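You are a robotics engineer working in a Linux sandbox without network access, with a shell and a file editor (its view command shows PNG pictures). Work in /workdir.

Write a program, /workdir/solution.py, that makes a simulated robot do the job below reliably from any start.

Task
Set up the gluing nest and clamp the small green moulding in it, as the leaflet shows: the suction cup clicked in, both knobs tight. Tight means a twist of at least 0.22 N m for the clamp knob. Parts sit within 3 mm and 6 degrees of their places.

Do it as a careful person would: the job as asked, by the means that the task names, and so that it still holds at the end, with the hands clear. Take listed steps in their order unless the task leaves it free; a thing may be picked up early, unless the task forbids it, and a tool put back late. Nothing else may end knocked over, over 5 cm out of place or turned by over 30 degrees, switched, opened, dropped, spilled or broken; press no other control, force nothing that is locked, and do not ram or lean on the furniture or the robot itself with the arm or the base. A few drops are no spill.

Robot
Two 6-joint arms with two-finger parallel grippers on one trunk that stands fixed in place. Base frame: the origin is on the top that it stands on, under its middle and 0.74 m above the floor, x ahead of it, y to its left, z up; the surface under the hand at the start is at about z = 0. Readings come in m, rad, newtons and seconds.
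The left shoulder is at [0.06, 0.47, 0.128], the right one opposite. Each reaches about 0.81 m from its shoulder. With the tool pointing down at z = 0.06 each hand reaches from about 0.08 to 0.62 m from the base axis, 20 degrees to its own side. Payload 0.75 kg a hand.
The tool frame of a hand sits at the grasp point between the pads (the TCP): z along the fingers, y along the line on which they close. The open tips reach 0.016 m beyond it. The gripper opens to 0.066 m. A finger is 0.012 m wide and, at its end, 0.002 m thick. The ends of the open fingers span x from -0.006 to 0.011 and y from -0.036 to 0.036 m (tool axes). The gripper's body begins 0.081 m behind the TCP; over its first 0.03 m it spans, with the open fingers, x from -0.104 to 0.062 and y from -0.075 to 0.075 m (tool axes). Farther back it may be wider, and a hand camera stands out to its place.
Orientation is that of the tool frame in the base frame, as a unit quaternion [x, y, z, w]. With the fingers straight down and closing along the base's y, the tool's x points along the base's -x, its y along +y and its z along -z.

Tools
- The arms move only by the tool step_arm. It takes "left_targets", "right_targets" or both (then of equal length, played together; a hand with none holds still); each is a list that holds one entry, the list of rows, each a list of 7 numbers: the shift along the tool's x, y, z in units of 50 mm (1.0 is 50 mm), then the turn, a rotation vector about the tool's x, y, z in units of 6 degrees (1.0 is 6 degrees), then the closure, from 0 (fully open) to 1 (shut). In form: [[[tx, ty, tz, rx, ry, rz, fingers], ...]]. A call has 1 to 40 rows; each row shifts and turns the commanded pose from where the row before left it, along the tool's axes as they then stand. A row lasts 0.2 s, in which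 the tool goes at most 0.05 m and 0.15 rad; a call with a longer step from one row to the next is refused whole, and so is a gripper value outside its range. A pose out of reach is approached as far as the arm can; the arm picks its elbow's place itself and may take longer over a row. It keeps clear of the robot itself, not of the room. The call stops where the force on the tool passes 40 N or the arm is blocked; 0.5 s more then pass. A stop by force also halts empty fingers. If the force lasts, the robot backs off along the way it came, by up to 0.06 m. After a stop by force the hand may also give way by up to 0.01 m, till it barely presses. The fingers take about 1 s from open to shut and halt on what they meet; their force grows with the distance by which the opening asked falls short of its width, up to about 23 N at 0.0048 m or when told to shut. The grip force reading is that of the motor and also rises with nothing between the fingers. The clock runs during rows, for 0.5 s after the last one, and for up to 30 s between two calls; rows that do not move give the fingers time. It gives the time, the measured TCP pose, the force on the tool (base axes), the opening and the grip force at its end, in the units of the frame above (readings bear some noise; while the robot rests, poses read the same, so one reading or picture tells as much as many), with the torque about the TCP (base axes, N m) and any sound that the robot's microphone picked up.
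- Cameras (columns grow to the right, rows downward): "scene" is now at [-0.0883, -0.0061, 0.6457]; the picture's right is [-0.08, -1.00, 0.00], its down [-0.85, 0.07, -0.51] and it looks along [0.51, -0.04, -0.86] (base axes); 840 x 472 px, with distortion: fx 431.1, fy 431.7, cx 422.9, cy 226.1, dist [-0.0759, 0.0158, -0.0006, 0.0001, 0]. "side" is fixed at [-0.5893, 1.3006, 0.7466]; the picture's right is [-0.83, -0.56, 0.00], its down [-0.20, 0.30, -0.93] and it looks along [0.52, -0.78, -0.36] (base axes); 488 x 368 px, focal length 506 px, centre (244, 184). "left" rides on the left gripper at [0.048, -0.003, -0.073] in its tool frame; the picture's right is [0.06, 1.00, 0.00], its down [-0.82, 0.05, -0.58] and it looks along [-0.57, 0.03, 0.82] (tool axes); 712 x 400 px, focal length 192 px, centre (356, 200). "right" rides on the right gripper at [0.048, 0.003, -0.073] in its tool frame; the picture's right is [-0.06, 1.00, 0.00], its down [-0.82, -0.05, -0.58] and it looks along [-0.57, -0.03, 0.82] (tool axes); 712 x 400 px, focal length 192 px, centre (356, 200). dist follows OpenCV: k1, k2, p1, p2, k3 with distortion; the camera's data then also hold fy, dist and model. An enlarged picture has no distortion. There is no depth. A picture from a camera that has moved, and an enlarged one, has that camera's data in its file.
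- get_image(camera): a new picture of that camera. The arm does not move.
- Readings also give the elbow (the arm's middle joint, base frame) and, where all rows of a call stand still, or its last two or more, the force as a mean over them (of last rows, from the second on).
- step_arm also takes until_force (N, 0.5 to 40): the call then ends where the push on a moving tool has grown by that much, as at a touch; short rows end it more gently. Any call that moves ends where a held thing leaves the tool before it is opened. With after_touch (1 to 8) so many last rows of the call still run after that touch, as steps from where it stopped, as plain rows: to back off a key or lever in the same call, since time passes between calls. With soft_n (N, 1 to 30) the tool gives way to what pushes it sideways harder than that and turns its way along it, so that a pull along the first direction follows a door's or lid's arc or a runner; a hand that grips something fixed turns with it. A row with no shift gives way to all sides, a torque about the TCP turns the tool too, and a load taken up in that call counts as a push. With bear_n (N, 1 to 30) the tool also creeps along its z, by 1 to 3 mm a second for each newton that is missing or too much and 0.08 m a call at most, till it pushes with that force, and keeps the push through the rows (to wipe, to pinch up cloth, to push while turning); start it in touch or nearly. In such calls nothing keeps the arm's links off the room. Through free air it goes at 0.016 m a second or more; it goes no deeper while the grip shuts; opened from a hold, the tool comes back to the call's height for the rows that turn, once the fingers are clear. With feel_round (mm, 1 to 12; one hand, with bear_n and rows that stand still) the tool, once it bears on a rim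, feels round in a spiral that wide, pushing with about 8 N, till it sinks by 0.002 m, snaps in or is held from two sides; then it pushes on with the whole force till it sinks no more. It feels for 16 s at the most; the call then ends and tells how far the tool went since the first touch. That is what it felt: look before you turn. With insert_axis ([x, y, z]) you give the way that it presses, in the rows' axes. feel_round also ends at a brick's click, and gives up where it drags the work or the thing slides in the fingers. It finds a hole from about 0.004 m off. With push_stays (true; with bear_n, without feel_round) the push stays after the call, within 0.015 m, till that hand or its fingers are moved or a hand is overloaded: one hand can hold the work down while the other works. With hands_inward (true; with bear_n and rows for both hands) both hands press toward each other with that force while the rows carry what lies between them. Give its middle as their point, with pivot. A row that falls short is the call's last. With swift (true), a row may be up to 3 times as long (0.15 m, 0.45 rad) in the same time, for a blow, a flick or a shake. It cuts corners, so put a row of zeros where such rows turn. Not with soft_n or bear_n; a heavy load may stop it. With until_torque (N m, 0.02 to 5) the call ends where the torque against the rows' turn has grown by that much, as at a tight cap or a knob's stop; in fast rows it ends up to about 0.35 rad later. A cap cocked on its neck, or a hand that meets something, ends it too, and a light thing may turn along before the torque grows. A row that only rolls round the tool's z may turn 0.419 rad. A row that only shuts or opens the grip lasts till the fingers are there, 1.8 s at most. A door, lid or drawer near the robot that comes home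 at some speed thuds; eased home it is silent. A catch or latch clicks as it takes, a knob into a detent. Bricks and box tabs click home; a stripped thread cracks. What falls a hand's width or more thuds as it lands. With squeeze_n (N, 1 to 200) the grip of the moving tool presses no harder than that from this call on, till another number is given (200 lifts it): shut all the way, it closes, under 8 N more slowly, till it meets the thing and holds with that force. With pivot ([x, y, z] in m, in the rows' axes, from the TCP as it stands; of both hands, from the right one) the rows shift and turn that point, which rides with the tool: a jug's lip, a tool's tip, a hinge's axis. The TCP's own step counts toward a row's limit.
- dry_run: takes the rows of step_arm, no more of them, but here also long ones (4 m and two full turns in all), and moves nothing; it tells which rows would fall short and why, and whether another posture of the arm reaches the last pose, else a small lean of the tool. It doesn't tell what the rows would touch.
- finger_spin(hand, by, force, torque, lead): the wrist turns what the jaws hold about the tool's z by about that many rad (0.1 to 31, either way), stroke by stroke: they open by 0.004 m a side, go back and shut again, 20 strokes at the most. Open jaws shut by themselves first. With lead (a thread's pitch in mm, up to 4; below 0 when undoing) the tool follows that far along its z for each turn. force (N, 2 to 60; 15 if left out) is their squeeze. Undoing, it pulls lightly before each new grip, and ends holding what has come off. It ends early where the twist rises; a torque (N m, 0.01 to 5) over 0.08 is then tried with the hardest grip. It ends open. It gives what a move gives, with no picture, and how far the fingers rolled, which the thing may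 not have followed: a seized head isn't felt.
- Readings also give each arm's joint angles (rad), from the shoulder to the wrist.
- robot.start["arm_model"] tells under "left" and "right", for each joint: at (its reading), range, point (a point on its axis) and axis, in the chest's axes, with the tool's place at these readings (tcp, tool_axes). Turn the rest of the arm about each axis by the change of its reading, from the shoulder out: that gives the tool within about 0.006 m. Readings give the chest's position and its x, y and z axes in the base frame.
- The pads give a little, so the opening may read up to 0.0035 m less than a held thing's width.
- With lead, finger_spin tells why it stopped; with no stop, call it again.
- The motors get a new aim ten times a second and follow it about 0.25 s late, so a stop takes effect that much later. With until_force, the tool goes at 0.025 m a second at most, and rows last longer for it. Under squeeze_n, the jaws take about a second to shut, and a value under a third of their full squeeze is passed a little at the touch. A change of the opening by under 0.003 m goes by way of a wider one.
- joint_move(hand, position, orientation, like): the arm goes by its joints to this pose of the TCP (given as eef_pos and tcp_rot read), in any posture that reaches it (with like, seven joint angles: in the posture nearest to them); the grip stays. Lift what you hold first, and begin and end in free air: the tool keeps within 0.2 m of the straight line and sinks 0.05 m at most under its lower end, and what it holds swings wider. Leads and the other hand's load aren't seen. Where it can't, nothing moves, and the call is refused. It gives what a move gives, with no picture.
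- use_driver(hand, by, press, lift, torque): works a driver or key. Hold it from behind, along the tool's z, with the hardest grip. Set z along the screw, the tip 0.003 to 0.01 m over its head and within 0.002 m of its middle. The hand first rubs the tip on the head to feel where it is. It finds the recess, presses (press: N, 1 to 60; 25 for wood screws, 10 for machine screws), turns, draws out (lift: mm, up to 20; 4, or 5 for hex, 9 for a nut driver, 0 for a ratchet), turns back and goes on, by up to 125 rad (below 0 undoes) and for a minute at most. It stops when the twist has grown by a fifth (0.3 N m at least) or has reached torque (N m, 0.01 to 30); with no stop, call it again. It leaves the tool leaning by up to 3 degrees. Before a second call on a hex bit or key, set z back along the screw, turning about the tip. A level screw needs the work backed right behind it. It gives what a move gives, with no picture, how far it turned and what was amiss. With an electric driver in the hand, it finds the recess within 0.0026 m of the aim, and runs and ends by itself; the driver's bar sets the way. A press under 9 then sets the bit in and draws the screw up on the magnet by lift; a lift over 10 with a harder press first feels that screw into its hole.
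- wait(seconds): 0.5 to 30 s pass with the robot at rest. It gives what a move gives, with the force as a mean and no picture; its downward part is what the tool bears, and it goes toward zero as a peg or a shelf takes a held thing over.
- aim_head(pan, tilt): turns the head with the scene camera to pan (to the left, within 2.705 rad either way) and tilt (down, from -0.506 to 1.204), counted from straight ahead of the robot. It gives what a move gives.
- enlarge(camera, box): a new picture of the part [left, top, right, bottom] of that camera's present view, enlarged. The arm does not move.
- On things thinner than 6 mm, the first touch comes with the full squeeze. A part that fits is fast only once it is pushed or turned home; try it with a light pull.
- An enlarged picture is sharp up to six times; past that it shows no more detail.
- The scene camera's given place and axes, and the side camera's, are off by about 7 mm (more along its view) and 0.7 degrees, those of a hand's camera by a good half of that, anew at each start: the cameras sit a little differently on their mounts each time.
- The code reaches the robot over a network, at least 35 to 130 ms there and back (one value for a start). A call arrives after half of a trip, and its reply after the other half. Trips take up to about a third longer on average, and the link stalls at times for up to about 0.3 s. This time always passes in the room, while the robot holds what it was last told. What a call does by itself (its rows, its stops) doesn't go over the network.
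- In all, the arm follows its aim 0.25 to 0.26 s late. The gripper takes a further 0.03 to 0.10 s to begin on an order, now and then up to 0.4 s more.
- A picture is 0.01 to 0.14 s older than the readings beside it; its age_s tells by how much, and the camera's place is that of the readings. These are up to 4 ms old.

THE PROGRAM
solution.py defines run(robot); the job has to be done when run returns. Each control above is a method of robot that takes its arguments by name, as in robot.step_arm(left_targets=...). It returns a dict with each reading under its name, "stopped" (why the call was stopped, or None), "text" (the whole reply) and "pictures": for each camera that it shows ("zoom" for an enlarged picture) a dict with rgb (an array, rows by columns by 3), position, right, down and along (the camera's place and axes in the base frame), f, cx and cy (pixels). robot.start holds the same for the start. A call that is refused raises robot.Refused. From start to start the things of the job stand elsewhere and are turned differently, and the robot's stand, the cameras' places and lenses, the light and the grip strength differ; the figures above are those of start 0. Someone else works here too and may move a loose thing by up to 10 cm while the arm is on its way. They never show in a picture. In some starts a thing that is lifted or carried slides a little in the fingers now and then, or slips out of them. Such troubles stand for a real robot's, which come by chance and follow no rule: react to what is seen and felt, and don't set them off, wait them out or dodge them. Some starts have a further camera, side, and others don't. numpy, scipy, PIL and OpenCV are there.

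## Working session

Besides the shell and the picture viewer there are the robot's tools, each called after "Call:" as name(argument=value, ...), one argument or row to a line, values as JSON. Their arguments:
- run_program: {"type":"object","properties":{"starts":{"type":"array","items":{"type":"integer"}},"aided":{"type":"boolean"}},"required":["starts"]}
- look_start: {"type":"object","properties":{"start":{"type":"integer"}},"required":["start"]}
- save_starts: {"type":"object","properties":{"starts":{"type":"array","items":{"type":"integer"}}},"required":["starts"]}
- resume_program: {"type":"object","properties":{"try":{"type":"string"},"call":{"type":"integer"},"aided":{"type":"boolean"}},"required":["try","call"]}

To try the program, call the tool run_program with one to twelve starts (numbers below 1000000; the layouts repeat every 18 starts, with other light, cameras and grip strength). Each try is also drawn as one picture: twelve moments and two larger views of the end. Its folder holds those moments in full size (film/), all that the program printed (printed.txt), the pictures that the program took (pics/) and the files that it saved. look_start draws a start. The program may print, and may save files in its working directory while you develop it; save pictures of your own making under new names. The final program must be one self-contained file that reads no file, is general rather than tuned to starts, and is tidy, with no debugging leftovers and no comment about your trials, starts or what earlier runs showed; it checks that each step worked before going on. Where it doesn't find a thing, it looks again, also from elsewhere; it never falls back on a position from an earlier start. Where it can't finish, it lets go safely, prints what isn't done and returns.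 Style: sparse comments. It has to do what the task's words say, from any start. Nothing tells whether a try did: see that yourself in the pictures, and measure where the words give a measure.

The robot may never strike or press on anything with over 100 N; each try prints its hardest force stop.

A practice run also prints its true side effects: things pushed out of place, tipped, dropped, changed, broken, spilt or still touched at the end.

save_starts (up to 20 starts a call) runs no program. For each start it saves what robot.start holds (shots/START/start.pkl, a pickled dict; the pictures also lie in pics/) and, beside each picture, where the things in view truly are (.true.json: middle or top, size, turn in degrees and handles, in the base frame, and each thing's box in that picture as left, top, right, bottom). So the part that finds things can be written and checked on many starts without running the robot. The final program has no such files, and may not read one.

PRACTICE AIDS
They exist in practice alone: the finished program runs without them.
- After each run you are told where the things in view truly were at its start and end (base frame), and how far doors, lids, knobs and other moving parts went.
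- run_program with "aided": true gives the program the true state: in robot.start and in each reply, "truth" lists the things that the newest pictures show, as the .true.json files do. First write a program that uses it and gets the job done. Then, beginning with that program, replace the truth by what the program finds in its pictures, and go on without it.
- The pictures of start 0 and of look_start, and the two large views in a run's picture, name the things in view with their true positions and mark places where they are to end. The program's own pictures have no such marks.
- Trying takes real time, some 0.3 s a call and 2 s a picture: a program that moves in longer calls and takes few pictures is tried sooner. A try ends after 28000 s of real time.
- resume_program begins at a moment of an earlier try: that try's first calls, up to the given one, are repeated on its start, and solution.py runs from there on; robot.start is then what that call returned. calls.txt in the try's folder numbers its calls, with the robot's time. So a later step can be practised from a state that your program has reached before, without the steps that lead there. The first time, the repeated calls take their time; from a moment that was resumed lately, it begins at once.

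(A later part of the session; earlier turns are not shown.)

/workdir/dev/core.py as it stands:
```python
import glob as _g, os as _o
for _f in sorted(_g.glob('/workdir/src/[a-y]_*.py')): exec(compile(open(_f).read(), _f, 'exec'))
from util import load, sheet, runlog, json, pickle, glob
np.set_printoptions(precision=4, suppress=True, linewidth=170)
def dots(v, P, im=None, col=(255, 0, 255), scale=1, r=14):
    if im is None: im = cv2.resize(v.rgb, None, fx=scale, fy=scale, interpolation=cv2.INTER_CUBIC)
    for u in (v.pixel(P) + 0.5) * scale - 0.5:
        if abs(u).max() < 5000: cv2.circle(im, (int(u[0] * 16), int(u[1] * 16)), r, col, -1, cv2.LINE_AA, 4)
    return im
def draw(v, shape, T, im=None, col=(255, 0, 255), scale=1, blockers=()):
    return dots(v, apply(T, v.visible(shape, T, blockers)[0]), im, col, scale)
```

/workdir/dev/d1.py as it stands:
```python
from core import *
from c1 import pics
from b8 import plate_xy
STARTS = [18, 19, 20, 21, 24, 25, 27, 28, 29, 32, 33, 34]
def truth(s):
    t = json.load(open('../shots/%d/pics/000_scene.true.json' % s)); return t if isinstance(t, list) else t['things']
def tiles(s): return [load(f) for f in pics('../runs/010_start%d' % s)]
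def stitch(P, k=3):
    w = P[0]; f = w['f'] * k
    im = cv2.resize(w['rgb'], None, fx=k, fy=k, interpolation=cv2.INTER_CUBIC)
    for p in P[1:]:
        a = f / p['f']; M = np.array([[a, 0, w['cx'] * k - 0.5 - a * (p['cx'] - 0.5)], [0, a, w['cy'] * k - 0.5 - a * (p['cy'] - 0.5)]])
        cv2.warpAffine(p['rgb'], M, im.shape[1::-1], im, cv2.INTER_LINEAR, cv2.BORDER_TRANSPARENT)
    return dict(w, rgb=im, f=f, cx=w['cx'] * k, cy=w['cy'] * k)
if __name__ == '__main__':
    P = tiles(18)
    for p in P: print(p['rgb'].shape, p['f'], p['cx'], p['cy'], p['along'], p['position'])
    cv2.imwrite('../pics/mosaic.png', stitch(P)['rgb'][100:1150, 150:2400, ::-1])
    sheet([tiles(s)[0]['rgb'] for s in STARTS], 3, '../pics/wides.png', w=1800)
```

```bash
cd /workdir && cat src/h_find.py src/c_vision.py
```

```text
# Finding things: colours give the spots, the edges of a closer picture give the pose.

CELL = 2 * MM
CELLS = np.stack(np.meshgrid(np.arange(-0.04, 0.85, CELL), np.arange(-0.75, 0.75, CELL), 0.0, indexing='ij'), -1)[:, :, 0]
SURE, LIKELY = 0.72, 0.5


class Chart:
    """A view laid flat on the table, with its colours as they differ from the table's."""

    def __init__(self, view, table_cells):
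        Q = apply(inv(view.pose), CELLS)
        self.view, self.uv = view, view.project(Q)
        self.seen = view.within(self.uv) & (Q[..., 2] > 0.02)
        t = np.log(view.sample(cv2.GaussianBlur(view.rgb.astype(np.float32), (0, 0), 0.6), self.uv) + 6)
        sample = t[table_cells & self.seen]
        d = sample - np.median(sample, 0)
        unlike = np.abs(d - d[:, 1:2]).max(1)
        t -= np.median(sample[unlike <= np.median(unlike)], 0)
        self.red, self.light, self.blue = t[..., 0] - t[..., 1], t[..., 1], t[..., 2] - t[..., 1]

    def free_of(self, bodies, margin=2 * MM):
        mask = np.ones(self.view.size[::-1], np.uint8)
        for shape, T in bodies:
            self.view.blot(mask, shape, T, margin)
        return self.view.sample(mask, self.uv) > 0

    def box(self, mask, depth, width):
        """The middle of the patch of that size that stands out best."""
        size = np.array([width, depth]) / CELL
        inner, outer = (cv2.blur(np.float32(mask & self.seen), tuple(s.astype(int))) for s in (size, size + 24))
        part = size.prod() / (size + 24).prod()
        score = inner - (outer - inner * part) / (1 - part)
        return CELLS[np.unravel_index(score.argmax(), score.shape)].copy()

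    def tinted(self, kind):
        red, light, blue = self.red, self.light, self.blue
        grey = (red > 0.08) & (red < 0.5) & (np.abs(blue) < 0.35)
        return {MOULDING: (light > 0.25) & (red < 0.06) & (blue < -0.04), KNOB: (red > 0.8) & (blue > -0.35),
                STRAP: (red > 0.62) & (blue < -0.35), CUP: (red < -0.22) & (blue > 0.3),
                SPACER: (red > 0.05) & (red < 0.7) & (blue < -0.45), BLOCK: grey & (light > 0.15),
                PIN: grey, WASHER: grey & (light < -0.55)}[kind]

    def matches(self, kind, T):
        """Whether a part at T would have its colour in the picture."""
        i, j = ((self.view.ground(self.view.pixel(apply(T, kind.inner)), 0) - CELLS[0, 0])[:, :2] / CELL).astype(int).T
        return self.tinted(kind)[i.clip(0, CELLS.shape[0] - 1), j.clip(0, CELLS.shape[1] - 1)].mean() > 0.2

    def odd(self):
        """Cells that are lighter or darker than their surroundings."""
        level = np.uint8(np.clip(self.light * 60 + 150, 0, 255))
        return np.abs(level - np.int16(cv2.medianBlur(level, 31))) > 12


def cells_in(polygon):
    corners = np.int32((np.asarray(polygon)[:, :2] - CELLS[0, 0, :2]) / CELL)[:, ::-1]
    return cv2.fillConvexPoly(np.zeros(CELLS.shape[:2], np.uint8), corners.copy(), 1) > 0


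def levelled(T, z):
    return frame(rot_z(np.arctan2(T[1, 0], T[0, 0])), [T[0, 3], T[1, 3], z])


def find_room(head):
    """Finds the plate, which fixes the head's true place, then the rest of the furniture."""
    ahead = cells_in([(0.05, -0.35), (0.5, -0.35), (0.5, 0.35), (0.05, 0.35)])
    view = head.look()
    chart = Chart(view, ahead)

    def fitted(name, shape, spot, height, origin, radius, cov, least):
        guess = frame(p=np.r_[view.ground(view.pixel(spot), height)[0, :2], origin])
        fit = locate(head.look(guess[:3, 3], radius), shape, guess, cov, rounds=3)
        say('room', name, fit.share, fit.count, fit.pose[:3, 3] * 1e3, guess[:3, 3] * 1e3)  #dev
        if fit.share < least:
            raise Trouble('the %s was not found' % name)
        return fit.pose

    spot = chart.box((chart.red > 0.08) & (np.abs(chart.light) < 0.35), 0.18, 0.28)
    seen = fitted('plate', PLATE, spot, 0.012, PLATE_TOP, 0.12, spread(10, [0.8, 0.8, 2]), 0.55)
    plate = levelled(seen, PLATE_TOP)
    view.pose = head.viewpoint = plate @ inv(seen) @ head.viewpoint
    chart = Chart(view, ahead)
    green = (np.abs(chart.red) < 0.08) & (np.abs(chart.blue) < 0.15) & (chart.light < 0.25) & chart.seen
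    _, labels, stats, _ = cv2.connectedComponentsWithStats(cv2.morphologyEx(np.uint8(green), cv2.MORPH_OPEN, np.ones((9, 9))))
    points = apply(inv(plate), CELLS[labels == 1 + stats[1:, 4].argmax()])
    (x0, y0), (x1, y1) = np.percentile(points[:, :2], [0.1, 99.9], axis=0)
    table = apply(plate, [(x, y, -PLATE_TOP) for x, y in ((x0, y0), (x1, y0), (x1, y1), (x0, y1))])
    on_table, flat = cells_in(table), spread([10, 10, 1], [0.3, 0.3, 2])
    dark = (chart.red > 0.08) & (chart.light < -0.3) & on_table & chart.free_of(TRUNK, 0.025)
    rack = fitted('rack', RACK, chart.box(dark, 0.06, 0.22), 0.01, 0, 0.08, flat, 0.5)
    dark &= chart.free_of([(RACK, rack)], 6 * MM)
    holder = fitted('washer holder', HOLDER, chart.box(dark, 0.05, 0.106), 0.008, 0, 0.06, flat, 0.45)
    paper = np.uint8((chart.red > 0.08) & (chart.light > 0.25) & on_table)
    _, labels, stats, _ = cv2.connectedComponentsWithStats(cv2.morphologyEx(paper, cv2.MORPH_CLOSE, np.ones((5, 5))))
    card = CELLS[labels == 1 + stats[1:, 4].argmax()]
    foot = np.percentile(card[:, 0], 3)
    middle = np.percentile(card[np.abs(card[:, 0] - foot - 0.02) < 0.02, 1], [3, 97]).mean()
    leaflet = fitted('leaflet', LEAFLET, np.array([foot, middle, 0]), 0, 0, 0.2, flat, 0.4)
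    return Room(plate, rack, holder, leaflet, table)


def fit_part(view, kind, T, blockers, mm, leaning=False, turn=12):
    """Fits a part near T: on the same support, or else leaning on something."""
    if kind.is_round and abs(T[2, 2]) > 0.95 and kind is not KNOB:
        turn = 0.01
    tilt, rise = (18, 4) if leaning else (0.6, 0.6)
    cov = spread_at(T, frame(p=apply(T, kind.centre)), [mm, mm, rise], [tilt, tilt, turn])
    return locate(view, kind.shape, T, cov, blockers)


def guesses(room, kind, view, uv):
    """Groups of poses in which a part may rest that is seen at a pixel."""
    for T in (room.plate @ place for place in dict(STEPS)[kind]):
        if norm(view.pixel(apply(T, kind.centre)) - uv) < view.f * kind.shape.radius / norm(T[:3, 3] - view.pose[:3, 3]):
            yield [raised(T, height * MM) for height in ((0, 3, 6, 8) if kind is KNOB else (0,))]
    for rest in kind.rests:
        turns = [0] if kind.is_round and abs(rest[2, 2]) > 0.95 else np.arange(0, 360, 24) * DEG
        middle = apply(rest, kind.shape.middle)
        for spot in room.spots(view, uv, middle[2]):
            yield [frame(rot_z(a), spot) @ shifted(rest, -middle) for a in turns]


def identify(room, view, kind, groups, blockers, mm, part=None):
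    """The best fit from groups of guesses, the likeliest group first."""
    fits = []
    for group in groups:
        fits += [fit_part(view, kind, T, blockers, mm) for T in group]
        fits.sort(key=Fit.merit, reverse=True)
        fits += [fit_part(view, kind, fit.pose, blockers, mm * k) for fit in fits[:2] for k in (1, 0.4)]
        fits.sort(key=Fit.merit, reverse=True)
        if fits[0].merit() > SURE:
            return fits[0]
    leaning = max((fit_part(view, kind, fit.pose, blockers, 3, True) for fit in fits[:2] * 2), key=Fit.merit)
    propped = room.clearance([(kind.shape, leaning.pose)], part) < 3 * MM
    return leaning if propped and leaning.merit() > fits[0].merit() + 0.08 else fits[0]


def find_parts(room, eye):
    """Looks for the parts whose place is not known. Sure finds are added to the room, doubtful ones to its hints."""
    chart = Chart(eye.look(), cells_in(room.table))
    ground = cells_in(room.table) & chart.seen & chart.free_of(room.furniture + eye.blockers(), 4 * MM) & chart.free_of(TRUNK, 0.025)
    bare = chart.free_of(room.stands, 3 * MM)
    for kind in (MOULDING, KNOB, STRAP, CUP, SPACER, BLOCK, PIN, WASHER):
        if kind is WASHER and room.lacks(kind):
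            search_holder(room, eye)
        if not room.lacks(kind):
            continue
        mask = chart.tinted(kind) * np.where(bare, 1, 0.4 * chart.odd() if kind in (PIN, WASHER) else 0.6) * ground
        doubtful = []
        for _ in range(room.lacks(kind) + 5):
            free = chart.free_of(room.blockers() + [(kind.shape, fit.pose) for fit in doubtful], 3 * MM)
            density = cv2.GaussianBlur(np.float32(mask * free), (0, 0), 0.35 * kind.shape.radius / CELL)
            cell = np.unravel_index(density.argmax(), density.shape)
            if density[cell] < (0.25 if len(doubtful) >= room.lacks(kind) else 0.08) or not room.lacks(kind):
                break
            view = eye.look(chart.view.ground(chart.uv[cell], 0.02)[0], kind.shape.radius + 0.02)
            fit = identify(room, view, kind, guesses(room, kind, chart.view, chart.uv[cell]),
                           room.bodies() + eye.blockers(), 0.3 * kind.shape.radius / MM)
            say('seed', kind.name, CELLS[cell][:2] * 1e3, float(density[cell]), fit.share, fit.count, fit.pose[2, 2:] * [1, 1e3])  #dev
            merit = fit.merit() * (chart.matches(kind, fit.pose) or fit.merit() > SURE + 0.04)
            if merit > SURE:
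                room.add(kind, fit.pose)
            elif merit > LIKELY and not any(old.kind is kind and kind.apart(old.pose, fit.pose)[0] < 0.01 for old in room.phantoms):
                doubtful.append(fit)
            mask[norm(CELLS - CELLS[cell], axis=2) < 0.7 * kind.shape.radius] = 0
        room.hints += [(kind, fit) for fit in doubtful]


def search_holder(room, eye):
    """Washers hardly differ in colour from their holder, so all of it is searched."""
    def vacant(T):
        return all(norm((part.centre - T[:3, 3])[:2]) > 0.02 for part in room.parts)

    view = eye.look(apply(room.holder, [0, 0, 0.02]), 0.05)
    pegs = [seat(0, y, 24) for y in (-25, 25)]
    deck = [seat(x, y, 12) for y in (-44, -10, 10, 44) for x in (-8, 8)]
    leaning = [P @ frame(rot_z(a)) @ frame(rot_y(0.55), [0.017, 0, -0.006]) for P in pegs for a in np.arange(8) * np.pi / 4]
    for groups, mm in (([pegs[:1]], 1), ([pegs[1:]], 1), ([deck, leaning], 6), ([deck, leaning], 6)):
        groups = [[room.holder @ T for T in group if vacant(room.holder @ T)] for group in groups]
        if room.lacks(WASHER) and all(groups):
            fit = identify(room, view, WASHER, groups, room.blockers() + eye.blockers(), mm)
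            say('holder', mm, fit.share, fit.count, (inv(room.holder) @ fit.pose)[:3, 3] * 1e3, fit.pose[2, 2])  #dev
            if fit.merit() > LIKELY and vacant(fit.pose):
                room.add(WASHER, fit.pose)


def given_pose(picture):
    axes = np.array([picture['right'], picture['down'], picture['along']], float).T
    return frame(Rotation.from_matrix(axes).as_matrix(), picture['position'])


class View:
    """A picture without distortion, with the pose of its camera."""

    def __init__(self, picture, pose):
        self.pose, self.rgb = pose, np.asarray(picture['rgb'])
        self.f, self.centre = picture['f'], np.array([picture['cx'], picture['cy']]) - 0.5
        self.size = np.array(self.rgb.shape[1::-1])
        self.tones = cv2.GaussianBlur(np.sqrt(self.rgb.astype(np.float32) / 255), (0, 0), 0.7)
        self.levels = None

    def blot(self, mask, shape, T, margin):
        """Clears the pixels that a shape covers."""
        for solid in shape.skin:
            Q = apply(inv(self.pose) @ T, solid)
            Q = Q[Q[:, 2] > 0.01]
            if len(Q):
                outline = cv2.convexHull(np.rint(self.project(Q)).astype(np.int32))
                cv2.fillPoly(mask, [outline], 0)
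                cv2.polylines(mask, [outline], True, 0, int(2 * margin * self.f / Q[:, 2].mean()) + 1)

    def project(self, Q):
        return self.f * Q[..., :2] / np.maximum(Q[..., 2:], 1e-3) + self.centre

    def pixel(self, P):
        return self.project(apply(inv(self.pose), P))

    def ground(self, uv, z):
        ray = np.c_[(np.reshape(uv, (-1, 2)) - self.centre) / self.f, np.ones(np.size(uv) // 2)] @ self.pose[:3, :3].T
        return self.pose[:3, 3] + ray * (z - self.pose[2, 3]) / np.minimum(ray[:, 2:], -1e-3)

    def within(self, uv, border=3):
        return ((uv > border) & (uv < self.size - 1 - border)).all(-1)

    def sample(self, image, uv):
        uv = uv.astype(np.float32)
        return cv2.remap(image, uv[..., 0], uv[..., 1], cv2.INTER_LINEAR, borderMode=cv2.BORDER_REPLICATE)

    def nearest_edges(self, uv, normals, reach):
        """Offset and strength of the best edge along each normal."""
        k = int(np.ceil(2 * reach.max())) + 3
        d = np.arange(-k, k + 1) * 0.5
        along = normals[:, ::-1] * [1, -1]
        line = uv[:, None] + d[None, :, None] * normals[:, None]
        tones = sum(self.sample(self.tones, line + o * along[:, None]) for o in (-1.5, 0, 1.5))
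        g = norm(tones[:, 2:] - tones[:, :-2], axis=2) / 3
        d, a, b, c, r = d[2:-2], g[:, :-2], g[:, 1:-1], g[:, 2:], reach[:, None]
        value = np.where((b >= a) & (b > c) & (np.abs(d) <= r) & (b > 0.012), np.sqrt(b) * np.exp(-(d / r) ** 2), 0)
        i, j = np.arange(len(uv)), value.argmax(1)
        a, b, c, found = a[i, j], b[i, j], c[i, j], value[i, j] > 0
        offset = d[j] + 0.25 * (a - c) / np.minimum(a - 2 * b + c, -1e-9)
        return np.where(found, offset, 0), np.where(found, b, 0)

    def edge_level(self, level):
        """Edge strength in eight directions, at a scale of 2 ** level."""
        if self.levels is None:
            gx, gy = (cv2.Sobel(self.tones, cv2.CV_32F, a, 1 - a, scale=0.125) for a in (1, 0))
            a, b = (cv2.GaussianBlur(t.sum(2), (0, 0), 0.8) for t in (gx * gx - gy * gy, 2 * gx * gy))
            power = np.hypot(a, b) + 1e-12
            m = np.maximum(np.sqrt(power) - 2 * np.sqrt(np.median(power[::3, ::3])), 0)
            turns = np.arange(8, dtype=np.float32) * np.float32(np.pi / 4)
            maps = [m / (m + 0.02) * np.maximum((a * np.cos(t) + b * np.sin(t)) / power, 0) ** 2 for t in turns]
            self.levels = []
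            for _ in range(6):
                S = np.array([cv2.GaussianBlur(e, (0, 0), 0.8) for e in maps])
                self.levels.append(S - 0.6 * S.mean(0))
                maps = [cv2.dilate(e, np.ones((3, 3)))[::2, ::2] for e in maps]
        return self.levels[level]

    def visible(self, shape, T, blockers=()):
        """Seen edge points of a shape at the pose T: points, pixels, normals, pixel Jacobians, depths."""
        C = inv(self.pose) @ T
        eye = inv(C)[:3, 3]
        P, tangents = shape.edges(eye)
        Q = apply(C, P)
        seen = np.flatnonzero((Q[:, 2] > 0.02) & self.within(self.project(Q)))
        seen = seen[~shape.hides(P[seen], eye)]
        for other, pose in blockers:
            rel = inv(pose) @ T
            seen = seen[~other.hides(apply(rel, P[seen]), apply(rel, eye), getattr(other, 'halo', -0.15 * MM))]
        P, Q = P[seen], Q[seen]
        uv = self.project(Q)
        t = self.project(Q + 1e-4 * tangents[seen] @ C[:3, :3].T) - uv
        t /= norm(t, axis=1)[:, None] + 1e-12
        D = np.zeros((len(P), 2, 3))
        D[:, 0, 0] = D[:, 1, 1] = 1
        D[:, :, 2] = -Q[:, :2] / Q[:, 2:]
        D = (D * (self.f / Q[:, 2])[:, None, None]) @ C[:3, :3]
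        return P, uv, t[:, ::-1] * [1, -1], np.concatenate([D, np.cross(P[:, None], D)], 2), Q[:, 2]


class Camera:
    def __init__(self, robot, name):
        self.robot, self.name = robot, name

    def blockers(self):
        return []

    def look(self, centre=None, radius=None):
        """A picture of the whole view, or of what lies within `radius` of a point."""
        data, pose = self.robot.start['pictures'][self.name], self.viewpoint
        size = np.array(data['rgb'].shape[1::-1])
        middle = half = size / 2
        if centre is not None:
            Q = apply(inv(pose), centre)
            Q[2] = max(Q[2], 0.04)
            xy = Q[:2] / Q[2]
            k1, k2 = (0, 0) if data.get('dist') is None else data['dist'][:2]
            uv = data['f'] * xy * (1 + k1 * (xy @ xy) + k2 * (xy @ xy) ** 2) + [data['cx'], data['cy']]
            half = size * np.clip(data['f'] * radius * norm(Q) / Q[2] ** 2 / size[1], 1 / 12, 1 / 2)
            middle = np.clip(uv, half, size - half)
        box = [int(round(c)) for c in (*(middle - half), *(middle + half))]
        return View(self.robot.enlarge(camera=self.name, box=box)['pictures']['zoom'], pose)


class Head(Camera):
    def __init__(self, robot):
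        super().__init__(robot, 'scene')
        self.viewpoint = given_pose(robot.start['pictures']['scene'])

    def aim(self, pan, tilt):
        self.robot.aim_head(pan=pan, tilt=tilt)
        self.viewpoint = given_pose(self.robot.get_image(camera='scene')['pictures']['scene'])


class Fit:
    """A fitted pose, what the pictures alone tell of it, and the share and count of edge points found."""

    def __init__(self, pose, info, share, count):
        self.pose, self.info, self.share, self.count = pose, info, share, count

    def merit(self):
        return self.share * min(self.count / 45, 1)


def search(view, shape, T, cov, blockers=(), tries=4000):
    """Coarse-to-fine random search for the pose near T that lays the most edges on the picture's."""
    P, _, normals, J, _ = view.visible(shape, T, blockers)
    if len(P) < 12:
        return T, 0.0
    some = RNG.permutation(len(P))[:160]
    P, normals, J = P[some].astype(np.float32), normals[some], J[some]
    bins = np.round(np.arctan2(normals[:, 1], normals[:, 0]) / (np.pi / 8)).astype(int) % 8
    W, A = np.linalg.inv(cov), np.einsum('nia,nib->ab', J, J) / len(P)
    C = inv(view.pose) @ T
    top = next((k for k in range(1, 5) if np.linalg.det(cov @ (W + A / 4.0 ** k)) < (tries / 4) ** 2), 5)
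    X = RNG.standard_normal((tries, 6)) @ np.linalg.cholesky(cov).T * 1.2
    X[0] = 0
    for level in np.repeat(np.arange(top, -1, -1), 2):
        S = view.edge_level(level)
        R = (C[:3, :3] @ Rotation.from_rotvec(X[:, 3:]).as_matrix()).astype(np.float32)
        Q = P @ R.transpose(0, 2, 1) + apply(C, X[:, :3]).astype(np.float32)[:, None]
        q = np.rint(view.project(Q) / 2.0 ** level).astype(int)
        u, v = np.clip(q[..., 0], 0, S.shape[2] - 1), np.clip(q[..., 1], 0, S.shape[1] - 1)
        score = (S[bins, v, u] * ((u == q[..., 0]) & (v == q[..., 1]))).mean(1) - 0.002 * ((X @ W) * X).sum(1)
        X = X[np.argsort(-score)[:40]]
        step = np.linalg.cholesky(np.linalg.inv(W + A / (0.55 * 2.0 ** level) ** 2))
        X = np.vstack([X, np.repeat(X, 20, 0) + RNG.standard_normal((20 * len(X), 6)) @ step.T])
    return T @ twist(X[0]), score.max()


def refine(view, shape, T, cov, prior, blockers=()):
    W, fit = np.linalg.inv(cov), Fit(T, np.zeros((6, 6)), 0.0, 0)
    for reach in (1.2, 0.8, 0.6, 0.5, 0.5):
        P, uv, normals, J, depth = view.visible(shape, T, blockers)
        if len(P) < 8:
            break
        per_mm = view.f / depth * MM
        r = reach * np.maximum(per_mm, 2.5)
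        offset, strength = view.nearest_edges(uv, normals, np.maximum(r, 1.3))
        J = np.einsum('ni,nia->na', normals, J)
        w = np.minimum(strength / 0.05, 1) / (1 + (offset / (0.4 * r)) ** 2) / (0.36 + (0.15 * per_mm) ** 2)
        H = J.T @ (J * w[:, None])
        T = T @ twist(np.linalg.solve(H + W, J.T @ (w * offset) - W @ untwist(inv(prior) @ T)))
        found = (strength > 0.018) & (np.abs(offset) < np.maximum(0.8, 0.3 * per_mm))
        fit = Fit(T, H, found.mean(), found.sum())
    return fit


def locate(view, shape, T, cov, blockers=(), rounds=1):
    fits = (refine(view, shape, search(view, shape, T, cov, blockers)[0], cov, T, blockers) for _ in range(rounds))
    return max(fits, key=lambda fit: fit.share * np.sqrt(fit.count))
```

```bash
cd /workdir && cat src/d_models.py src/b_shape.py dev/devlog.py dev/f4.py dev/show.py
```

```text
# The things, measured in mm. A part's origin is the middle of its lower end.

PLATE_TOP = 20 * MM


def plate_shape():
    s = Shape().box(-85, 85, -135, 135, -20, -0.1, 40).outline([(-85, -135), (85, -135), (85, 135), (-85, 135)], 0, 5, 5)
    s.outline([(-66, 12.2), (-66, -12.2), (-80.2, 0)], 0.2, 1, 2.5)
    for sx, sy in itertools.product((1, -1), (1, -1)):
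        s.circle(42 * sx, 45 * sy, 0, 9.5, 30).hole(42 * sx, 45 * sy, -30, 0, 6.25, 7.25, 1.5)
        s.circle(72 * sx, 122 * sy, 1, 6.5).circle(11 * sx, 48 * sy, 12, 1.8, 10)
        s.lathe(11 * sx, 48 * sy, [(3, 0), (3, 10.8), (1.8, 12)]).flank(11 * sx, 48 * sy, (2.9, 2), (2.9, 8), 3)
    for side in (1, -1):
        s.lathe(0, 90 * side, [(3.9, 0), (3.9, 64.5), (3, 65.7)]).circle(0, 90 * side, 65.7, 3, 16)
        s.lathe(0, 115 * side, [(3, 0), (3, 48.2), (1.8, 49.4)]).circle(0, 115 * side, 49.4, 1.8, 12)
        s.flank(0, 90 * side, (3.87, 5), (3.87, 62), 20).flank(0, 115 * side, (3, 5), (3, 44), 14)
    return s.circle(0, 0, 0, 8.5, 30).hole(0, 0, -30, 0, 5.2, 6.2, 1.5).finish()


def turned_shape(profile, rims, flanks):
    s = Shape().lathe(0, 0, profile)
    for r, z in rims:
        s.circle(0, 0, z, r, 30 if r > 6 else 16)
    for a, b, n in flanks:
        s.flank(0, 0, a, b, n)
    return s


def pin_shape():
    profile = [(4.2, 0), (6, 1.8), (6, 15), (12, 15), (12, 18), (7.15, 18), (7.15, 47.2), (4.15, 47.2), (4.15, 53.3), (1.2, 57.3)]
    rims = [(4.2, 0), (12, 15), (12, 18), (7.15, 18), (7.15, 47.2), (4.15, 47.2), (1.2, 57.3)]
    flanks = [((6, 2), (6, 14), 6), ((7.15, 19), (7.15, 46), 16), ((4.15, 48), (4.15, 53), 4), ((4.15, 53.3), (1.2, 57.3), 4)]
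    return turned_shape(profile, rims, flanks).finish()


def cup_shape():
    profile = [(2.9, 0), (4.9, 2), (4.9, 12.2), (8.8, 12.2), (8.8, 26.6), (12.5, 31), (8.8, 35.3), (14, 42.4), (14, 43.5)]
    rims = [(2.9, 0), (8.8, 12.2), (8.8, 26.6), (12.5, 31), (14, 43.5)]
    flanks = [((4.9, 3), (4.9, 11.5), 6), ((8.8, 13), (8.8, 25.6), 8)]
    return turned_shape(profile, rims, flanks + [(a, b, 4) for a, b in zip(profile[4:7], profile[5:8])]).finish()


def spacer_shape():
    s = turned_shape([(10, 0), (10, 35)], [(9.85, 0.15), (9.85, 34.85)], [((10, 1), (10, 34), 17)])
    return s.hole(0, 0, 0, 35, 4.45, 5.7).finish()


def washer_shape():
    profile = [(11.5, 0), (12, 0.5), (12, 4.5), (11.5, 5)]
    return turned_shape(profile, profile, []).hole(0, 0, 0, 5, 4.35, 5.1, 0.85).finish()


def block_shape():
    poly = [(-20, -8), (20, -8), (20, 8), (-20, 8)]
    s = Shape().prism([(-20, -6.5), (-18.5, -8), (18.5, -8), (20, -6.5), (20, 6.5), (18.5, 8), (-18.5, 8), (-20, 6.5)], 0, 32)
    s.outline(poly, 0, 2, 2.5).outline(poly, 32, 2, 2.5)
    for x, y in poly:
        s.flank(x - 2.5 * np.sign(x), y - 2.5 * np.sign(y), (2.5, 2), (2.5, 30), 10)
    return s.hole(-11, 0, 0, 32, 3.3, 4.6).hole(11, 0, 0, 32, 3.3, 4.6).finish()


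def strap_shape():
    poly = [(-34, -11), (20, -11), (43, -5), (43, 5), (20, 11), (-34, 11)]
    s = Shape().prism(poly, 0, 12).outline(poly, 0, 2, 2.7).outline(poly, 12, 2, 2.7)
    return s.hole(0, 0, 0, 12, 4.45, 5.65).hole(-25, 0, 0, 12, 3.5, 4.75).finish()


def moulding_shape():
    poly = [(-56, -60), (56, -60), (56, 36), (84, 36), (84, 60), (-56, 60)]
    s = Shape().box(-56, 56, -60, 60, 0, 3).box(55, 84, 36, 60, 0, 3).outline(poly, 3, 5, 4).outline(poly, 0, 5, 8)
    for x, y in ((-42, 45), (-42, -45), (42, -45)):
        s.hole(x, y, 0, 3, 5.05, 5.1, 0.05)
    s.lathe(0, 0, [(9, 1), (9, 21)]).flank(0, 0, (9, 5), (9, 19), 8)
    return s.circle(0, 0, 21, 8.6, 30).circle(0, 0, 21, 4.8).finish()


def knob_shape():
    s = Shape().lathe(0, 0, [(9, 0), (9, 9), (15.6, 9), (15.6, 23.5)]).circle(0, 0, 23.5, 4.3).circle(0, 0, 23.5, 15.4, 30)
    a = np.arange(49) * np.pi / 24
    star = np.c_[np.cos(a), np.sin(a)] * (16.9 + 1.1 * np.cos(12 * a))[:, None]
    for p, q in zip(star, star[1:]):
        s.line((*p, 22.9), (*q, 22.9), 1).line((*p, 9), (*q, 9), 1)
    for p in star[:48:4]:
        s.line((*p, 10), (*p, 22), 4)
        s.skin.append(np.array([(*p, 9), (*p, 16), (*p, 22.9)]) * MM)
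    return s.flank(0, 0, (9, 1), (9, 8), 4).circle(0, 0, 0, 9).circle(0, 0, 0, 4.3).finish()


def stand_shape(depth, width, height, screw):
    poly = [(-depth, -width), (depth, -width), (depth, width), (-depth, width)]
    s = Shape().prism(poly, 0, height, 20).outline(poly, height, 3, 4).outline(poly, 0, 3, 8)
    for x, y in poly:
        s.circle(x - screw * np.sign(x), y - screw * np.sign(y), height + 0.5, 3.3, 12)
    return s


def rack_shape():
    s = stand_shape(22, 105, 19.7, 7)
    for y in (-75, -25, 25, 75):
        s.circle(0, y, 19.7, 6.5, 16)
    return s.finish()


def holder_shape():
    s = stand_shape(19.7, 49.7, 11.7, 6.7)
    for y in (-25, 25):
        s.lathe(0, y, [(7, 12), (7, 24), (3.5, 24), (3.5, 28)]).circle(0, y, 28, 2.7, 12)
    return s.finish()


def leaflet_shape():
    """The leaning card, with the origin in the middle of its foot; the room behind it counts as taken."""
    s = Shape().loft([(0, -210, 0), (200, -210, 0), (200, 210, 0), (0, 210, 0)],
                     [(135, -210, 265), (200, -210, 265), (200, 210, 265), (135, 210, 265)], 60)
    s.line((0, -205, 1), (0, 205, 1), 60)
    for y in (-210, 210):
        s.line((2, y, 4), (70, y, 137), 30)
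    return s.finish()


def post_shape(half):
    return Shape().loft(*([(x * half - back, y * half, z) for x, y in ((-1, -1), (1, -1), (1, 1), (-1, 1))]
                          for back, z in ((0, 85), (160, 530))), 40)


def keep_out_shape():
    """The room round its own body that the robot keeps its hands out of."""
    s = post_shape(30).lathe(0, 0, [(52, 0), (52, 88)], 200)
    for y in (470, -470):
        s.lathe(60, y, [(123, 0), (123, 89), (64, 89), (64, 130)], 200)
    return s.finish()


def finger_shape(side):
    """A finger in the tool frame, with the jaws shut."""
    sections = [(-2.2, 7.8, 0, 1.8, 16), (-22, 18.5, 5.6, 28, -40), (-30, 29, 7, 30, -55), (-24, 22, 7, 32, -81)]
    rings = [[(a, side * c, z), (b, side * c, z), (b, side * d, z), (a, side * d, z)] for a, b, c, d, z in sections]
    s = Shape().loft(rings[0], rings[1], 5).loft(rings[1], rings[2], 10).loft(rings[2], rings[3], 12)
    s.halo = 0.7 * MM
    return s.finish()


def palm_shape():
    s = Shape().box(-38, 32, -75, 75, -115, -81, 12).box(-38, 32, -26, 26, -215, -115, 20).box(41, 63, -13, 13, -94, -72, 10)
    mount = [(-60, -108), (-96, -92), (-107, -120), (-77, -142), (-38, -137)]
    s.loft([(x, -23, z) for x, z in mount], [(x, 23, z) for x, z in mount], 12)
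    s.lathe(0, 0, [(48, -240), (48, -160)], 15)
    s.halo = 2 * MM
    return s.finish()


def fingertip_edges(opening):
    s = Shape()
    for side in (1, -1):
        y = opening / MM / 2
        s.line((-1.2, side * y, 16), (6.8, side * y, 16), 8)
        for corner, slope, length in (((7.8, y + 1.8), (0.19, 0.47), 30), ((-2.2, y), (-0.355, 0.1), 45)):
            a, d = np.array([corner[0], side * corner[1], 16]), np.array([slope[0], side * slope[1], -1])
            s.line(a + d, a + d * length, 20)
    return s.box(0, 1, 0, 1, -90, -89).finish()


PLATE, RACK, HOLDER, LEAFLET, PALM = plate_shape(), rack_shape(), holder_shape(), leaflet_shape(), palm_shape()
FINGERS = {side: finger_shape(side) for side in (1, -1)}
WALL = Shape().box(0, 50, -900, 900, 0, 700, 2000).box(-68, 0, -900, 900, 238, 300, 2000).finish()
POST, KEEP_OUT = post_shape(20).lathe(0, 0, [(52, 0), (52, 42), (38, 42), (38, 92)], 20).finish(), keep_out_shape()
ARM_BASE = Shape().lathe(0, 0, [(108, 0), (108, 25), (75, 25), (75, 130)], 25).box(-200, 0, -60, 60, 0, 70, 40).finish()
PINCH = np.array([2.8, 0, 13]) * MM
FULL_OPENING = 66 * MM


class Shape:
    """Edges and solids of a thing. Sizes are given in mm, with z as its main axis."""

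    def __init__(self):
        self.curves, self.flanks, self.rounds, self.hulls, self.bores, self.skin = [], [], [], [], [], []

    def circle(self, x, y, z, r, n=24):
        a = np.linspace(0, 2 * np.pi, n, endpoint=False) + 0.1 * r
        c, s, o = np.cos(a), np.sin(a), np.zeros(n)
        self.curves.append((np.c_[x + r * c, y + r * s, o + z] * MM, np.c_[-s, c, o]))
        return self

    def line(self, a, b, n):
        a, b = np.array(a, float), np.array(b, float)
        u = (np.arange(n)[:, None] + 0.5) / n
        self.curves.append(((a + u * (b - a)) * MM, np.tile((b - a) / norm(b - a), (n, 1))))
        return self

    def outline(self, poly, z, corner, gap):
        poly = np.array(poly, float)
        for a, b in zip(poly, np.roll(poly, -1, 0)):
            d = (b - a) / norm(b - a) * corner
            self.line((*(a + d), z), (*(b - d), z), max(3, int(norm(b - a) / gap)))
        return self

    def flank(self, x, y, a, b, n):
        """The outline of a cone between the (radius, height) pairs a and b."""
        u = (np.arange(n) + 0.5) / n
        (r0, z0), (r1, z1) = a, b
        sizes = np.c_[np.tile([x, y], (n, 1)), r0 + u * (r1 - r0), z0 + u * (z1 - z0)] * MM
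        self.flanks.append(np.c_[sizes, np.full(n, (r1 - r0) / (z1 - z0))])
        return self

    def lathe(self, x, y, profile, gap=6.0):
        for (r0, z0), (r1, z1) in zip(profile, profile[1:]):
            if z1 > z0:
                self.rounds.append(np.array([x, y, r0, z0, r1, z1]) * MM)
                rings = []
                for u in np.linspace(0, 1, int((z1 - z0) / gap) + 2):
                    r = r0 + u * (r1 - r0)
                    a = np.linspace(0, 2 * np.pi, max(4, int(r * 7 / gap)), endpoint=False)
                    rings.append(np.c_[x + r * np.cos(a), y + r * np.sin(a), a * 0 + z0 + u * (z1 - z0)] * MM)
                self.skin.append(np.vstack(rings))
        return self

    def loft(self, low, high, gap=7.0):
        """The convex solid between two polygons in space."""
        low, high = np.array(low, float) * MM, np.array(high, float) * MM
        middle = np.r_[low, high].mean(0)
        faces = [low[:3], high[:3]] + [(a, b, c) for a, b, c in zip(low, np.roll(low, -1, 0), high)]
        normals = np.array([np.cross(b - a, c - a) for a, b, c in faces])
        points = np.array([f[0] for f in faces])
        normals *= (np.sign(((points - middle) * normals).sum(1)) / norm(normals, axis=1))[:, None]
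        self.hulls.append((normals, (normals * points).sum(1)))
        rings = np.linspace(low, high, int(norm(high - low, axis=1).max() / (gap * MM)) + 2)
        self.skin.append(np.vstack([np.linspace(a, b, int(norm(b - a) / (gap * MM)) + 1, endpoint=False)
                                    for ring in rings for a, b in zip(ring, np.roll(ring, -1, 0))]))
        return self

    def prism(self, poly, z0, z1, gap=7.0):
        return self.loft([(*p, z0) for p in poly], [(*p, z1) for p in poly], gap)

    def box(self, x0, x1, y0, y1, z0, z1, gap=7.0):
        return self.prism([(x0, y0), (x1, y0), (x1, y1), (x0, y1)], z0, z1, gap)

    def hole(self, x, y, z0, z1, r, mouth, depth=1.25):
        """A through hole with chamfered mouths."""
        for z, d in ((z0, depth), (z1, -depth)):
            self.circle(x, y, z, mouth, 20).circle(x, y, z + d, r, 16)
        profile = [(mouth, z0 - 1), (mouth, z0), (r, z0 + depth), (r, z1 - depth), (mouth, z1), (mouth, z1 + 1)]
        self.bores.append((x * MM, y * MM, np.array(profile) * MM))
        return self

    def finish(self):
        self.points = np.vstack(self.skin)
        self.rounds = np.reshape(self.rounds, (-1, 6))
        self.middle = (self.points.min(0) + self.points.max(0)) / 2
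        self.radius = norm(self.points - self.middle, axis=1).max()
        self.low, self.high = self.points.min(0) - MM, self.points.max(0) + MM
        return self

    def distance(self, P):
        """A lower bound of the distance from the solids, below zero inside. Holes count as filled."""
        d = np.full(len(P), 1.0)
        if len(self.rounds):
            x, y, r0, z0, r1, z1 = self.rounds.T[:, :, None]
            r = r0 + np.clip((P[:, 2] - z0) / (z1 - z0), 0, 1) * (r1 - r0)
            d = np.maximum(np.hypot(P[:, 0] - x, P[:, 1] - y) - r, np.maximum(z0 - P[:, 2], P[:, 2] - z1)).min(0)
        for normals, offsets in self.hulls:
            d = np.minimum(d, (normals @ P.T - offsets[:, None]).max(0))
        return d

    def hides(self, P, eye, grow=-0.15 * MM):
        """Which of the points P this shape hides from the eye."""
        ray = eye - P
        length = norm(ray, axis=1)
        ray /= length[:, None]
        with np.errstate(divide='ignore', invalid='ignore'):
            a, b = (self.low - grow - P) / ray, (self.high + grow - P) / ray
        enter, leave = np.maximum(np.fmin(a, b).max(1), 0.5 * MM), np.minimum(np.fmax(a, b).min(1), length)
        crossing = np.flatnonzero(leave > enter)
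        hidden = np.zeros(len(P), bool)
        if len(crossing):
            t = enter[crossing, None] + (leave - enter)[crossing, None] * np.linspace(0, 1, 36) ** 1.5
            Q = (P[crossing, None] + t[..., None] * ray[crossing, None]).reshape(-1, 3)
            inside = np.flatnonzero(self.distance(Q) < grow)
            for x, y, profile in self.bores:
                z = Q[inside, 2]
                r = np.interp(z, profile[:, 1], profile[:, 0], 0, 0)
                inside = inside[np.hypot(Q[inside, 0] - x, Q[inside, 1] - y) > r - grow]
            hidden[crossing[inside // t.shape[1]]] = True
        return hidden

    def edges(self, eye):
        """Points and tangents of the edges that may be seen from the eye."""
        P, T = [np.vstack(a) for a in zip(*self.curves)]
        if self.flanks:
            x, y, r, z, k = np.vstack(self.flanks).T
            c = (r - k * (z - eye[2])) / np.maximum(np.hypot(eye[0] - x, eye[1] - y), 1e-6)
            seen = np.abs(c) < 0.97
            for side in (1, -1):
                a = np.arctan2(eye[1] - y, eye[0] - x) + side * np.arccos(np.clip(c, -1, 1))
                P = np.vstack([P, np.c_[x + r * np.cos(a), y + r * np.sin(a), z][seen]])
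                T = np.vstack([T, np.c_[k * np.cos(a), k * np.sin(a), np.ones(len(a))][seen]])
        return P, T

import pickle, time, traceback
LOG = []
CLOCK = [0.0, 0, 0]
def note(tag, *a, **k):
    LOG.append(dict(tag=tag, a=a, t=CLOCK[0], call=CLOCK[1], pic=CLOCK[2], **{n: (v.copy() if isinstance(v, np.ndarray) else v) for n, v in k.items()}))
def say(*a):
    s = '%6.1f c%d p%d ' % tuple(CLOCK) + ' '.join(np.array2string(np.asarray(x), precision=2, suppress_small=True) if isinstance(x, (np.ndarray, tuple)) else '%.2f' % x if isinstance(x, float) else str(x) for x in a)
    with open('say.txt', 'a') as f: f.write(s + '\n')
def dump():
    pickle.dump(LOG, open('log.pkl', 'wb'))
class Spy:
    def __init__(s, robot):
        s._r = robot; s.start = robot.start; s.Refused = robot.Refused; s.truth = {}
    def __getattr__(s, name):
        def f(**kw):
            r = getattr(s._r, name)(**kw); CLOCK[1] += 1
            if 'clock' in r: CLOCK[0] = r['clock']
            if r.get('pictures'): CLOCK[2] += 1
            note('call', name, kw=kw, r={k: v for k, v in r.items() if k != 'pictures'})
            odd = [l for l in r.get('text', '').split('\n') if not l.startswith(('clock', 'left_', 'right_', 'chest', 'head pan', 'left joints', 'right joints', 'taken', 'stops so far')) and 'times; it has' not in l and 'hardest press' not in l]
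            if odd: say('   TEXT', name, ' | '.join(odd)[:400])
            return r
        return f
from f1 import *
import os
KINDS = {k.name: k for k, _ in STEPS}
class R: pass
def arms_of(s):
    r = R(); r.start = pickle.load(open('../shots/%d/start.pkl' % s, 'rb')); return [Arm(r, 'left'), Arm(r, 'right')]
def room_of(s):
    px, py = plate_xy(s); P = frame(p=[px, py, PLATE_TOP]); tr = truth(s)
    leaf = next(t for t in tr if t['name'] == 'leaflet'); F = raised(P, -PLATE_TOP)
    room = Room(P, F @ seat(140, 270, 0), F @ seat(140, -220, 0), frame(rot_z((leaf['yaw'] + 90) * DEG), [leaf['centre'][0] - 0.094, leaf['centre'][1], 0]), apply(F, [(-0.4, -0.58, 0), (0.403, -0.58, 0), (0.403, 0.58, 0), (-0.4, 0.58, 0)]))
    seen = []
    if os.path.exists('room%d.pkl' % (s % 18 + 18)):
        st, _, _, seen = pickle.load(open('room%d.pkl' % (s % 18 + 18), 'rb')); seen = [(n, P @ inv(st[0]) @ T) for n, T in seen]
    for t in tr:
        kind = next((k for k, _ in STEPS if k.name in t['name']), None)
        if kind is None: continue
        c = np.array(t['centre']); m = [T for n, T in seen if n == kind.name and norm(apply(T, kind.shape.middle) - c) < 0.012]
        if m: T = m[0]
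        else:
            T = frame(rot_z((t['yaw'] + (90 if kind is BLOCK else 0)) * DEG)) @ kind.rests[1 if t['tilt'] > 45 else 0]
            T = shifted(T, np.r_[(c - apply(T, kind.shape.middle))[:2], t['foot_top_z'][0] if t['tilt'] < 10 else 0])
        room.parts.append(Part(kind, T))
    return room
def park(arm): return frame(DOWN, [0.25, 0.5 * arm.side, 0.25])
def go(room, arm, T, load=None):
    try: path = room.route(arm, T, load)
    except Trouble as e: print('    NO ROUTE', arm.name, arm.pose[:3, 3], arm.q, '->', T[:3, 3], arm.joints_for(T), load and load[0].kind.name); path = []
    arm.q = arm.joints_for(T); return len(path)
if __name__ == '__main__':
  for s in [int(a) for a in sys.argv[1:]]:
    t0 = time.time(); room, arms = room_of(s), arms_of(s); out = []; rows = 0; busy = None
    for a in arms: a.q = a.joints_for(park(a))
    for kind, seats in STEPS:
        for st in seats:
            goal = room.plate @ st; rise = kind.entry - st[2, 3] + GIVE_RISE
            for k in range(4):
                plan = room.next_move(arms, [p for p in room.parts if p.kind is kind and p.seat is None], goal, rise)
                if plan is None: out.append('\n   NONE %s' % kind.name); break
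                arm, part = plan.arm, plan.part; direct = plan.goal is goal; T = plan.start @ plan.grasp.pose
                if busy not in (None, arm): rows += go(room, busy, park(busy))
                busy = arm; arm.closure = 1 - plan.opening / FULL_OPENING; arm.width = plan.opening; rows += go(room, arm, raised(T, TAKE_RISE))
                _, G, rel = room.best_pose(arm, part, plan.grasp, kind.variants(plan.goal), rise if direct else GIVE_RISE)
                arm.closure = 1; arm.width = plan.grasp.width; G = G @ plan.grasp.pose
                rows += go(room, arm, raised(G, rise if direct else GIVE_RISE), (part, inv(plan.grasp.pose)))
                part.pose = plan.goal; arm.q = arm.joints_for(raised(G, max(rise, 0.05))); arm.width = rel
                if plan.cost > 2.5 or not direct: out.append('%s%s %s %.1f t%.0f/%.0f o%.0f' % (kind.name.split()[-1], '' if direct else '>via(%.0f,%.0f,%.1f)' % (*plan.goal[:2, 3] * 1e3, plan.goal[2, 2]), arm.name[0], plan.cost, np.degrees(np.arccos(-T[2, 2].clip(-1, 1))), np.degrees(np.arccos(-G[2, 2].clip(-1, 1))), (plan.opening - plan.grasp.width) * 1e3))
                if direct: part.seat = st; break
    print(s, 'secs %.0f rows %d' % (time.time() - t0, rows), '; '.join(out), flush=True)
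"""show.py run pic... : sheet of program pictures by their p-number; prints truth names matching -t"""
from util import *
import sys
def pics(run):
    fs = sorted((f for f in glob.glob('/workdir/runs/%s/pics/*.png' % run) if not os.path.basename(f).startswith('000_')), key=lambda f: int(os.path.basename(f).split('_')[0]))
    return fs
def truth_at(run, call, name):
    L = pickle.load(open('/workdir/runs/%s/log.pkl' % run, 'rb')); out = None
    for e in L:
        if e['tag'] == 'call' and e['call'] <= call and 'truth' in e['r']:
            t = [t for t in e['r']['truth'] if name in t['name']]
            if t: out = e['call'], t
    return out
if __name__ == '__main__':
    ims = []
    for a in sys.argv[1:]:
        if '_' in a: fs = pics(a); continue
        im = cv2.imread(fs[int(a) - 1])[:, :, ::-1].copy(); im = cv2.resize(im, (712, int(712 * im.shape[0] / im.shape[1]))); cv2.putText(im, a, (8, 24), 0, 0.8, (255, 255, 0), 2); ims.append(im)
    sheet(ims, 2, '/tmp/s.png', w=1300)
```

```bash
cd /workdir && cp -r src /tmp/src_018 && grep -E "PLAN|TROUBLE|HUNT|BLOCKED" runs/018_start4/say.txt | head -40; echo; grep -E "PLAN|TROUBLE|HUNT|BLOCKED" runs/018_start14/say.txt | head -30; cat dev/f1.py | head -60
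```

```text
  61.6 c43 p31 PLAN suction cup left 0.20 from [413.54  74.68  21.8 ] direct tilt 10.00 open 42.00
  70.5 c46 p32 TROUBLE advance the suction cup is not where it was
  70.5 c46 p32 HUNT ['suction cup'] [0.41 0.07 0.03]
  74.6 c49 p34 PLAN suction cup left 0.09 from [424.36 142.78  21.76] [280.  320.   43.5] tilt 0.95 open 42.00
 122.1 c67 p37 PLAN suction cup left 0.00 from [280.   320.    21.75] [280.  320.   43.5] tilt 0.00 open 42.00
 157.2 c84 p40 PLAN suction cup left 0.00 from [280.   320.    21.75] [280.  320.   43.5] tilt 0.00 open 42.00
 192.7 c102 p43 PLAN suction cup left 0.00 from [280.   320.    21.75] [280.  320.   43.5] tilt 0.00 open 42.00
 227.1 c120 p46 PLAN suction cup left 0.00 from [280.   320.    21.75] [280.  320.   43.5] tilt 0.00 open 42.00
 261.2 c138 p49 PLAN suction cup left 0.00 from [280.   320.    21.75] [280.  320.   43.5] tilt 0.00 open 42.00
 296.1 c156 p52 PLAN suction cup left 0.00 from [280.   320.    21.75] [280.  320.   43.5] tilt 0.00 open 42.00
 330.5 c174 p55 PLAN suction cup left 0.00 from [280.   320.    21.75] [280.  320.   43.5] tilt 0.00 open 42.00
 363.9 c191 p58 PLAN suction cup left 0.00 from [280.   320.    21.75] [280.  320.   43.5] tilt 0.00 open 42.00
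 398.4 c209 p61 PLAN suction cup left 0.00 from [280.   320.    21.75] [280.  320.   43.5] tilt 0.00 open 42.00
 432.9 c227 p64 PLAN suction cup left 0.00 from [280.   320.    21.75] [280.  320.   43.5] tilt 0.00 open 42.00

  79.4 c45 p33 HUNT ['nest pin'] [0.42 0.33 0.03]
  88.4 c51 p37 PLAN suction cup left 0.02 from [470.47 109.5   21.83] direct tilt 0.19 open 42.00
  96.8 c53 p38 TROUBLE advance the suction cup is not where it was
  96.8 c53 p38 HUNT ['suction cup'] [0.47 0.11 0.03]
 100.8 c56 p40 PLAN suction cup left 0.21 from [456.61  55.91  21.57] [160.  160.   43.5] tilt 10.35 open 42.00
 151.8 c73 p43 PLAN suction cup left 0.00 from [160.   160.    21.75] [160.  160.   43.5] tilt 0.00 open 42.00
 191.3 c92 p46 PLAN suction cup left 0.00 from [160.   160.    21.75] [160.  160.   43.5] tilt 0.00 open 42.00
 229.7 c110 p49 PLAN suction cup left 0.00 from [160.   160.    21.75] [160.  160.   43.5] tilt 0.00 open 42.00
 266.7 c128 p52 PLAN suction cup left 0.00 from [160.   160.    21.75] [160.  160.   43.5] tilt 0.00 open 42.00
 304.6 c146 p55 PLAN suction cup left 0.00 from [160.   160.    21.75] [160.  160.   43.5] tilt 0.00 open 42.00
 342.2 c164 p58 PLAN suction cup left 0.00 from [160.   160.    21.75] [160.  160.   43.5] tilt 0.00 open 42.00
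 370.1 c173 p59 TROUBLE advance the left arm was stopped (stopped in row 5 (left hand): the held thing left the tool; the commanded pose is now the measured one)
 373.3 c175 p59 TROUBLE put_aside the suction cup is not in the hand
 373.3 c175 p59 HUNT ['suction cup'] [0.14 0.08 0.03]
 375.7 c178 p61 PLAN suction cup left 0.07 from [159.43 160.09  22.59] [140.   80.   43.5] tilt 0.26 open 42.00
 418.7 c196 p64 PLAN suction cup left 0.00 from [140.    80.    21.75] [140.   80.   43.5] tilt 0.00 open 42.00
 460.2 c214 p67 PLAN suction cup left 0.00 from [140.    80.    21.75] [140.   80.   43.5] tilt 0.00 open 42.00
 499.7 c233 p70 PLAN suction cup left 0.00 from [140.    80.    21.75] [140.   80.   43.5] tilt 0.00 open 42.00
from d1 import *
import sys, time
VERB = [True]
def say(*a):
    if VERB[0]: print(' '.join(np.array2string(np.asarray(x), precision=1, suppress_small=True) if isinstance(x, np.ndarray) else '%.2f' % x if isinstance(x, float) else str(x) for x in a))
import core; core.say = say; core.note = lambda *a, **k: None
class FakeHead:
    def __init__(s, start):
        P = tiles(start); s.wide = P[0]; s.mosaic = stitch(P); s.viewpoint = given_pose(P[0]); s.n = 0
    def blockers(s): return []
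    def look(s, centre=None, radius=None):
        s.n += 1
        if centre is None: return View(s.wide, s.viewpoint)
        m = s.mosaic; Q = apply(inv(s.viewpoint), centre); uv = m['f'] * Q[:2] / Q[2] + [m['cx'], m['cy']]
        half = max(m['f'] * radius * norm(Q) / Q[2] ** 2, 118) * np.array([1.77, 1]); a = np.maximum(uv - half, 0).astype(int); b = (uv + half).astype(int)
        return View(dict(rgb=m['rgb'][a[1]:b[1], a[0]:b[0]], f=m['f'], cx=m['cx'] - a[0], cy=m['cy'] - a[1]), s.viewpoint)
def compare(room, s):
    px, py = plate_xy(s); fix = frame(p=[px, py, PLATE_TOP]) @ inv(room.plate); out = []
    left = list(room.parts)
    for t in truth(s):
        kind = next((k for k, _ in STEPS if k.name in t['name']), None)
        if kind is None: continue
        c = [(norm(apply(fix @ p.pose, kind.shape.middle) - t['centre']), i) for i, p in enumerate(left) if p.kind is kind]
        if c and min(c)[0] < 0.02:
            p = left.pop(min(c)[1]); tilt = np.degrees(np.arccos(np.clip(p.pose[2, 2], -1, 1)))
            if kind.twins[1:]: tilt = min(tilt, 180 - tilt)
            if min(c)[0] > 0.005 or abs(tilt - t['tilt']) > 8: out.append('%s off %.0f mm tilt %.0f/%d' % (kind.name, min(c)[0] * 1e3, tilt, t['tilt']))
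        else: out.append('MISSED %s %s' % (kind.name, t['centre']))
    out += ['FALSE %s %s' % (p.kind.name, p.centre) for p in left]
    return out
if __name__ == '__main__':
    starts = [int(a) for a in sys.argv[1:]] or STARTS; VERB[0] = len(starts) < 3
    for s in starts:
        t0 = time.time(); head = FakeHead(s); room = find_room(head); find_parts(room, head)
        rel = lambda T: (inv(room.plate) @ T)[:2, 3] * 1e3
        print(s, 'secs %.0f pics %d' % (time.time() - t0, head.n), 'rack', rel(room.stands[1][1]).round(), 'holder', rel(room.holder).round(), 'leaf', rel(room.furniture[0][1]).round(), 'wall', rel(room.furniture[1][1]).round(), compare(room, s))
        pickle.dump(([T for _, T in room.stands], room.furniture[0][1], room.table, [(p.kind.name, p.pose) for p in room.parts]), open('room%d.pkl' % s, 'wb'))
```

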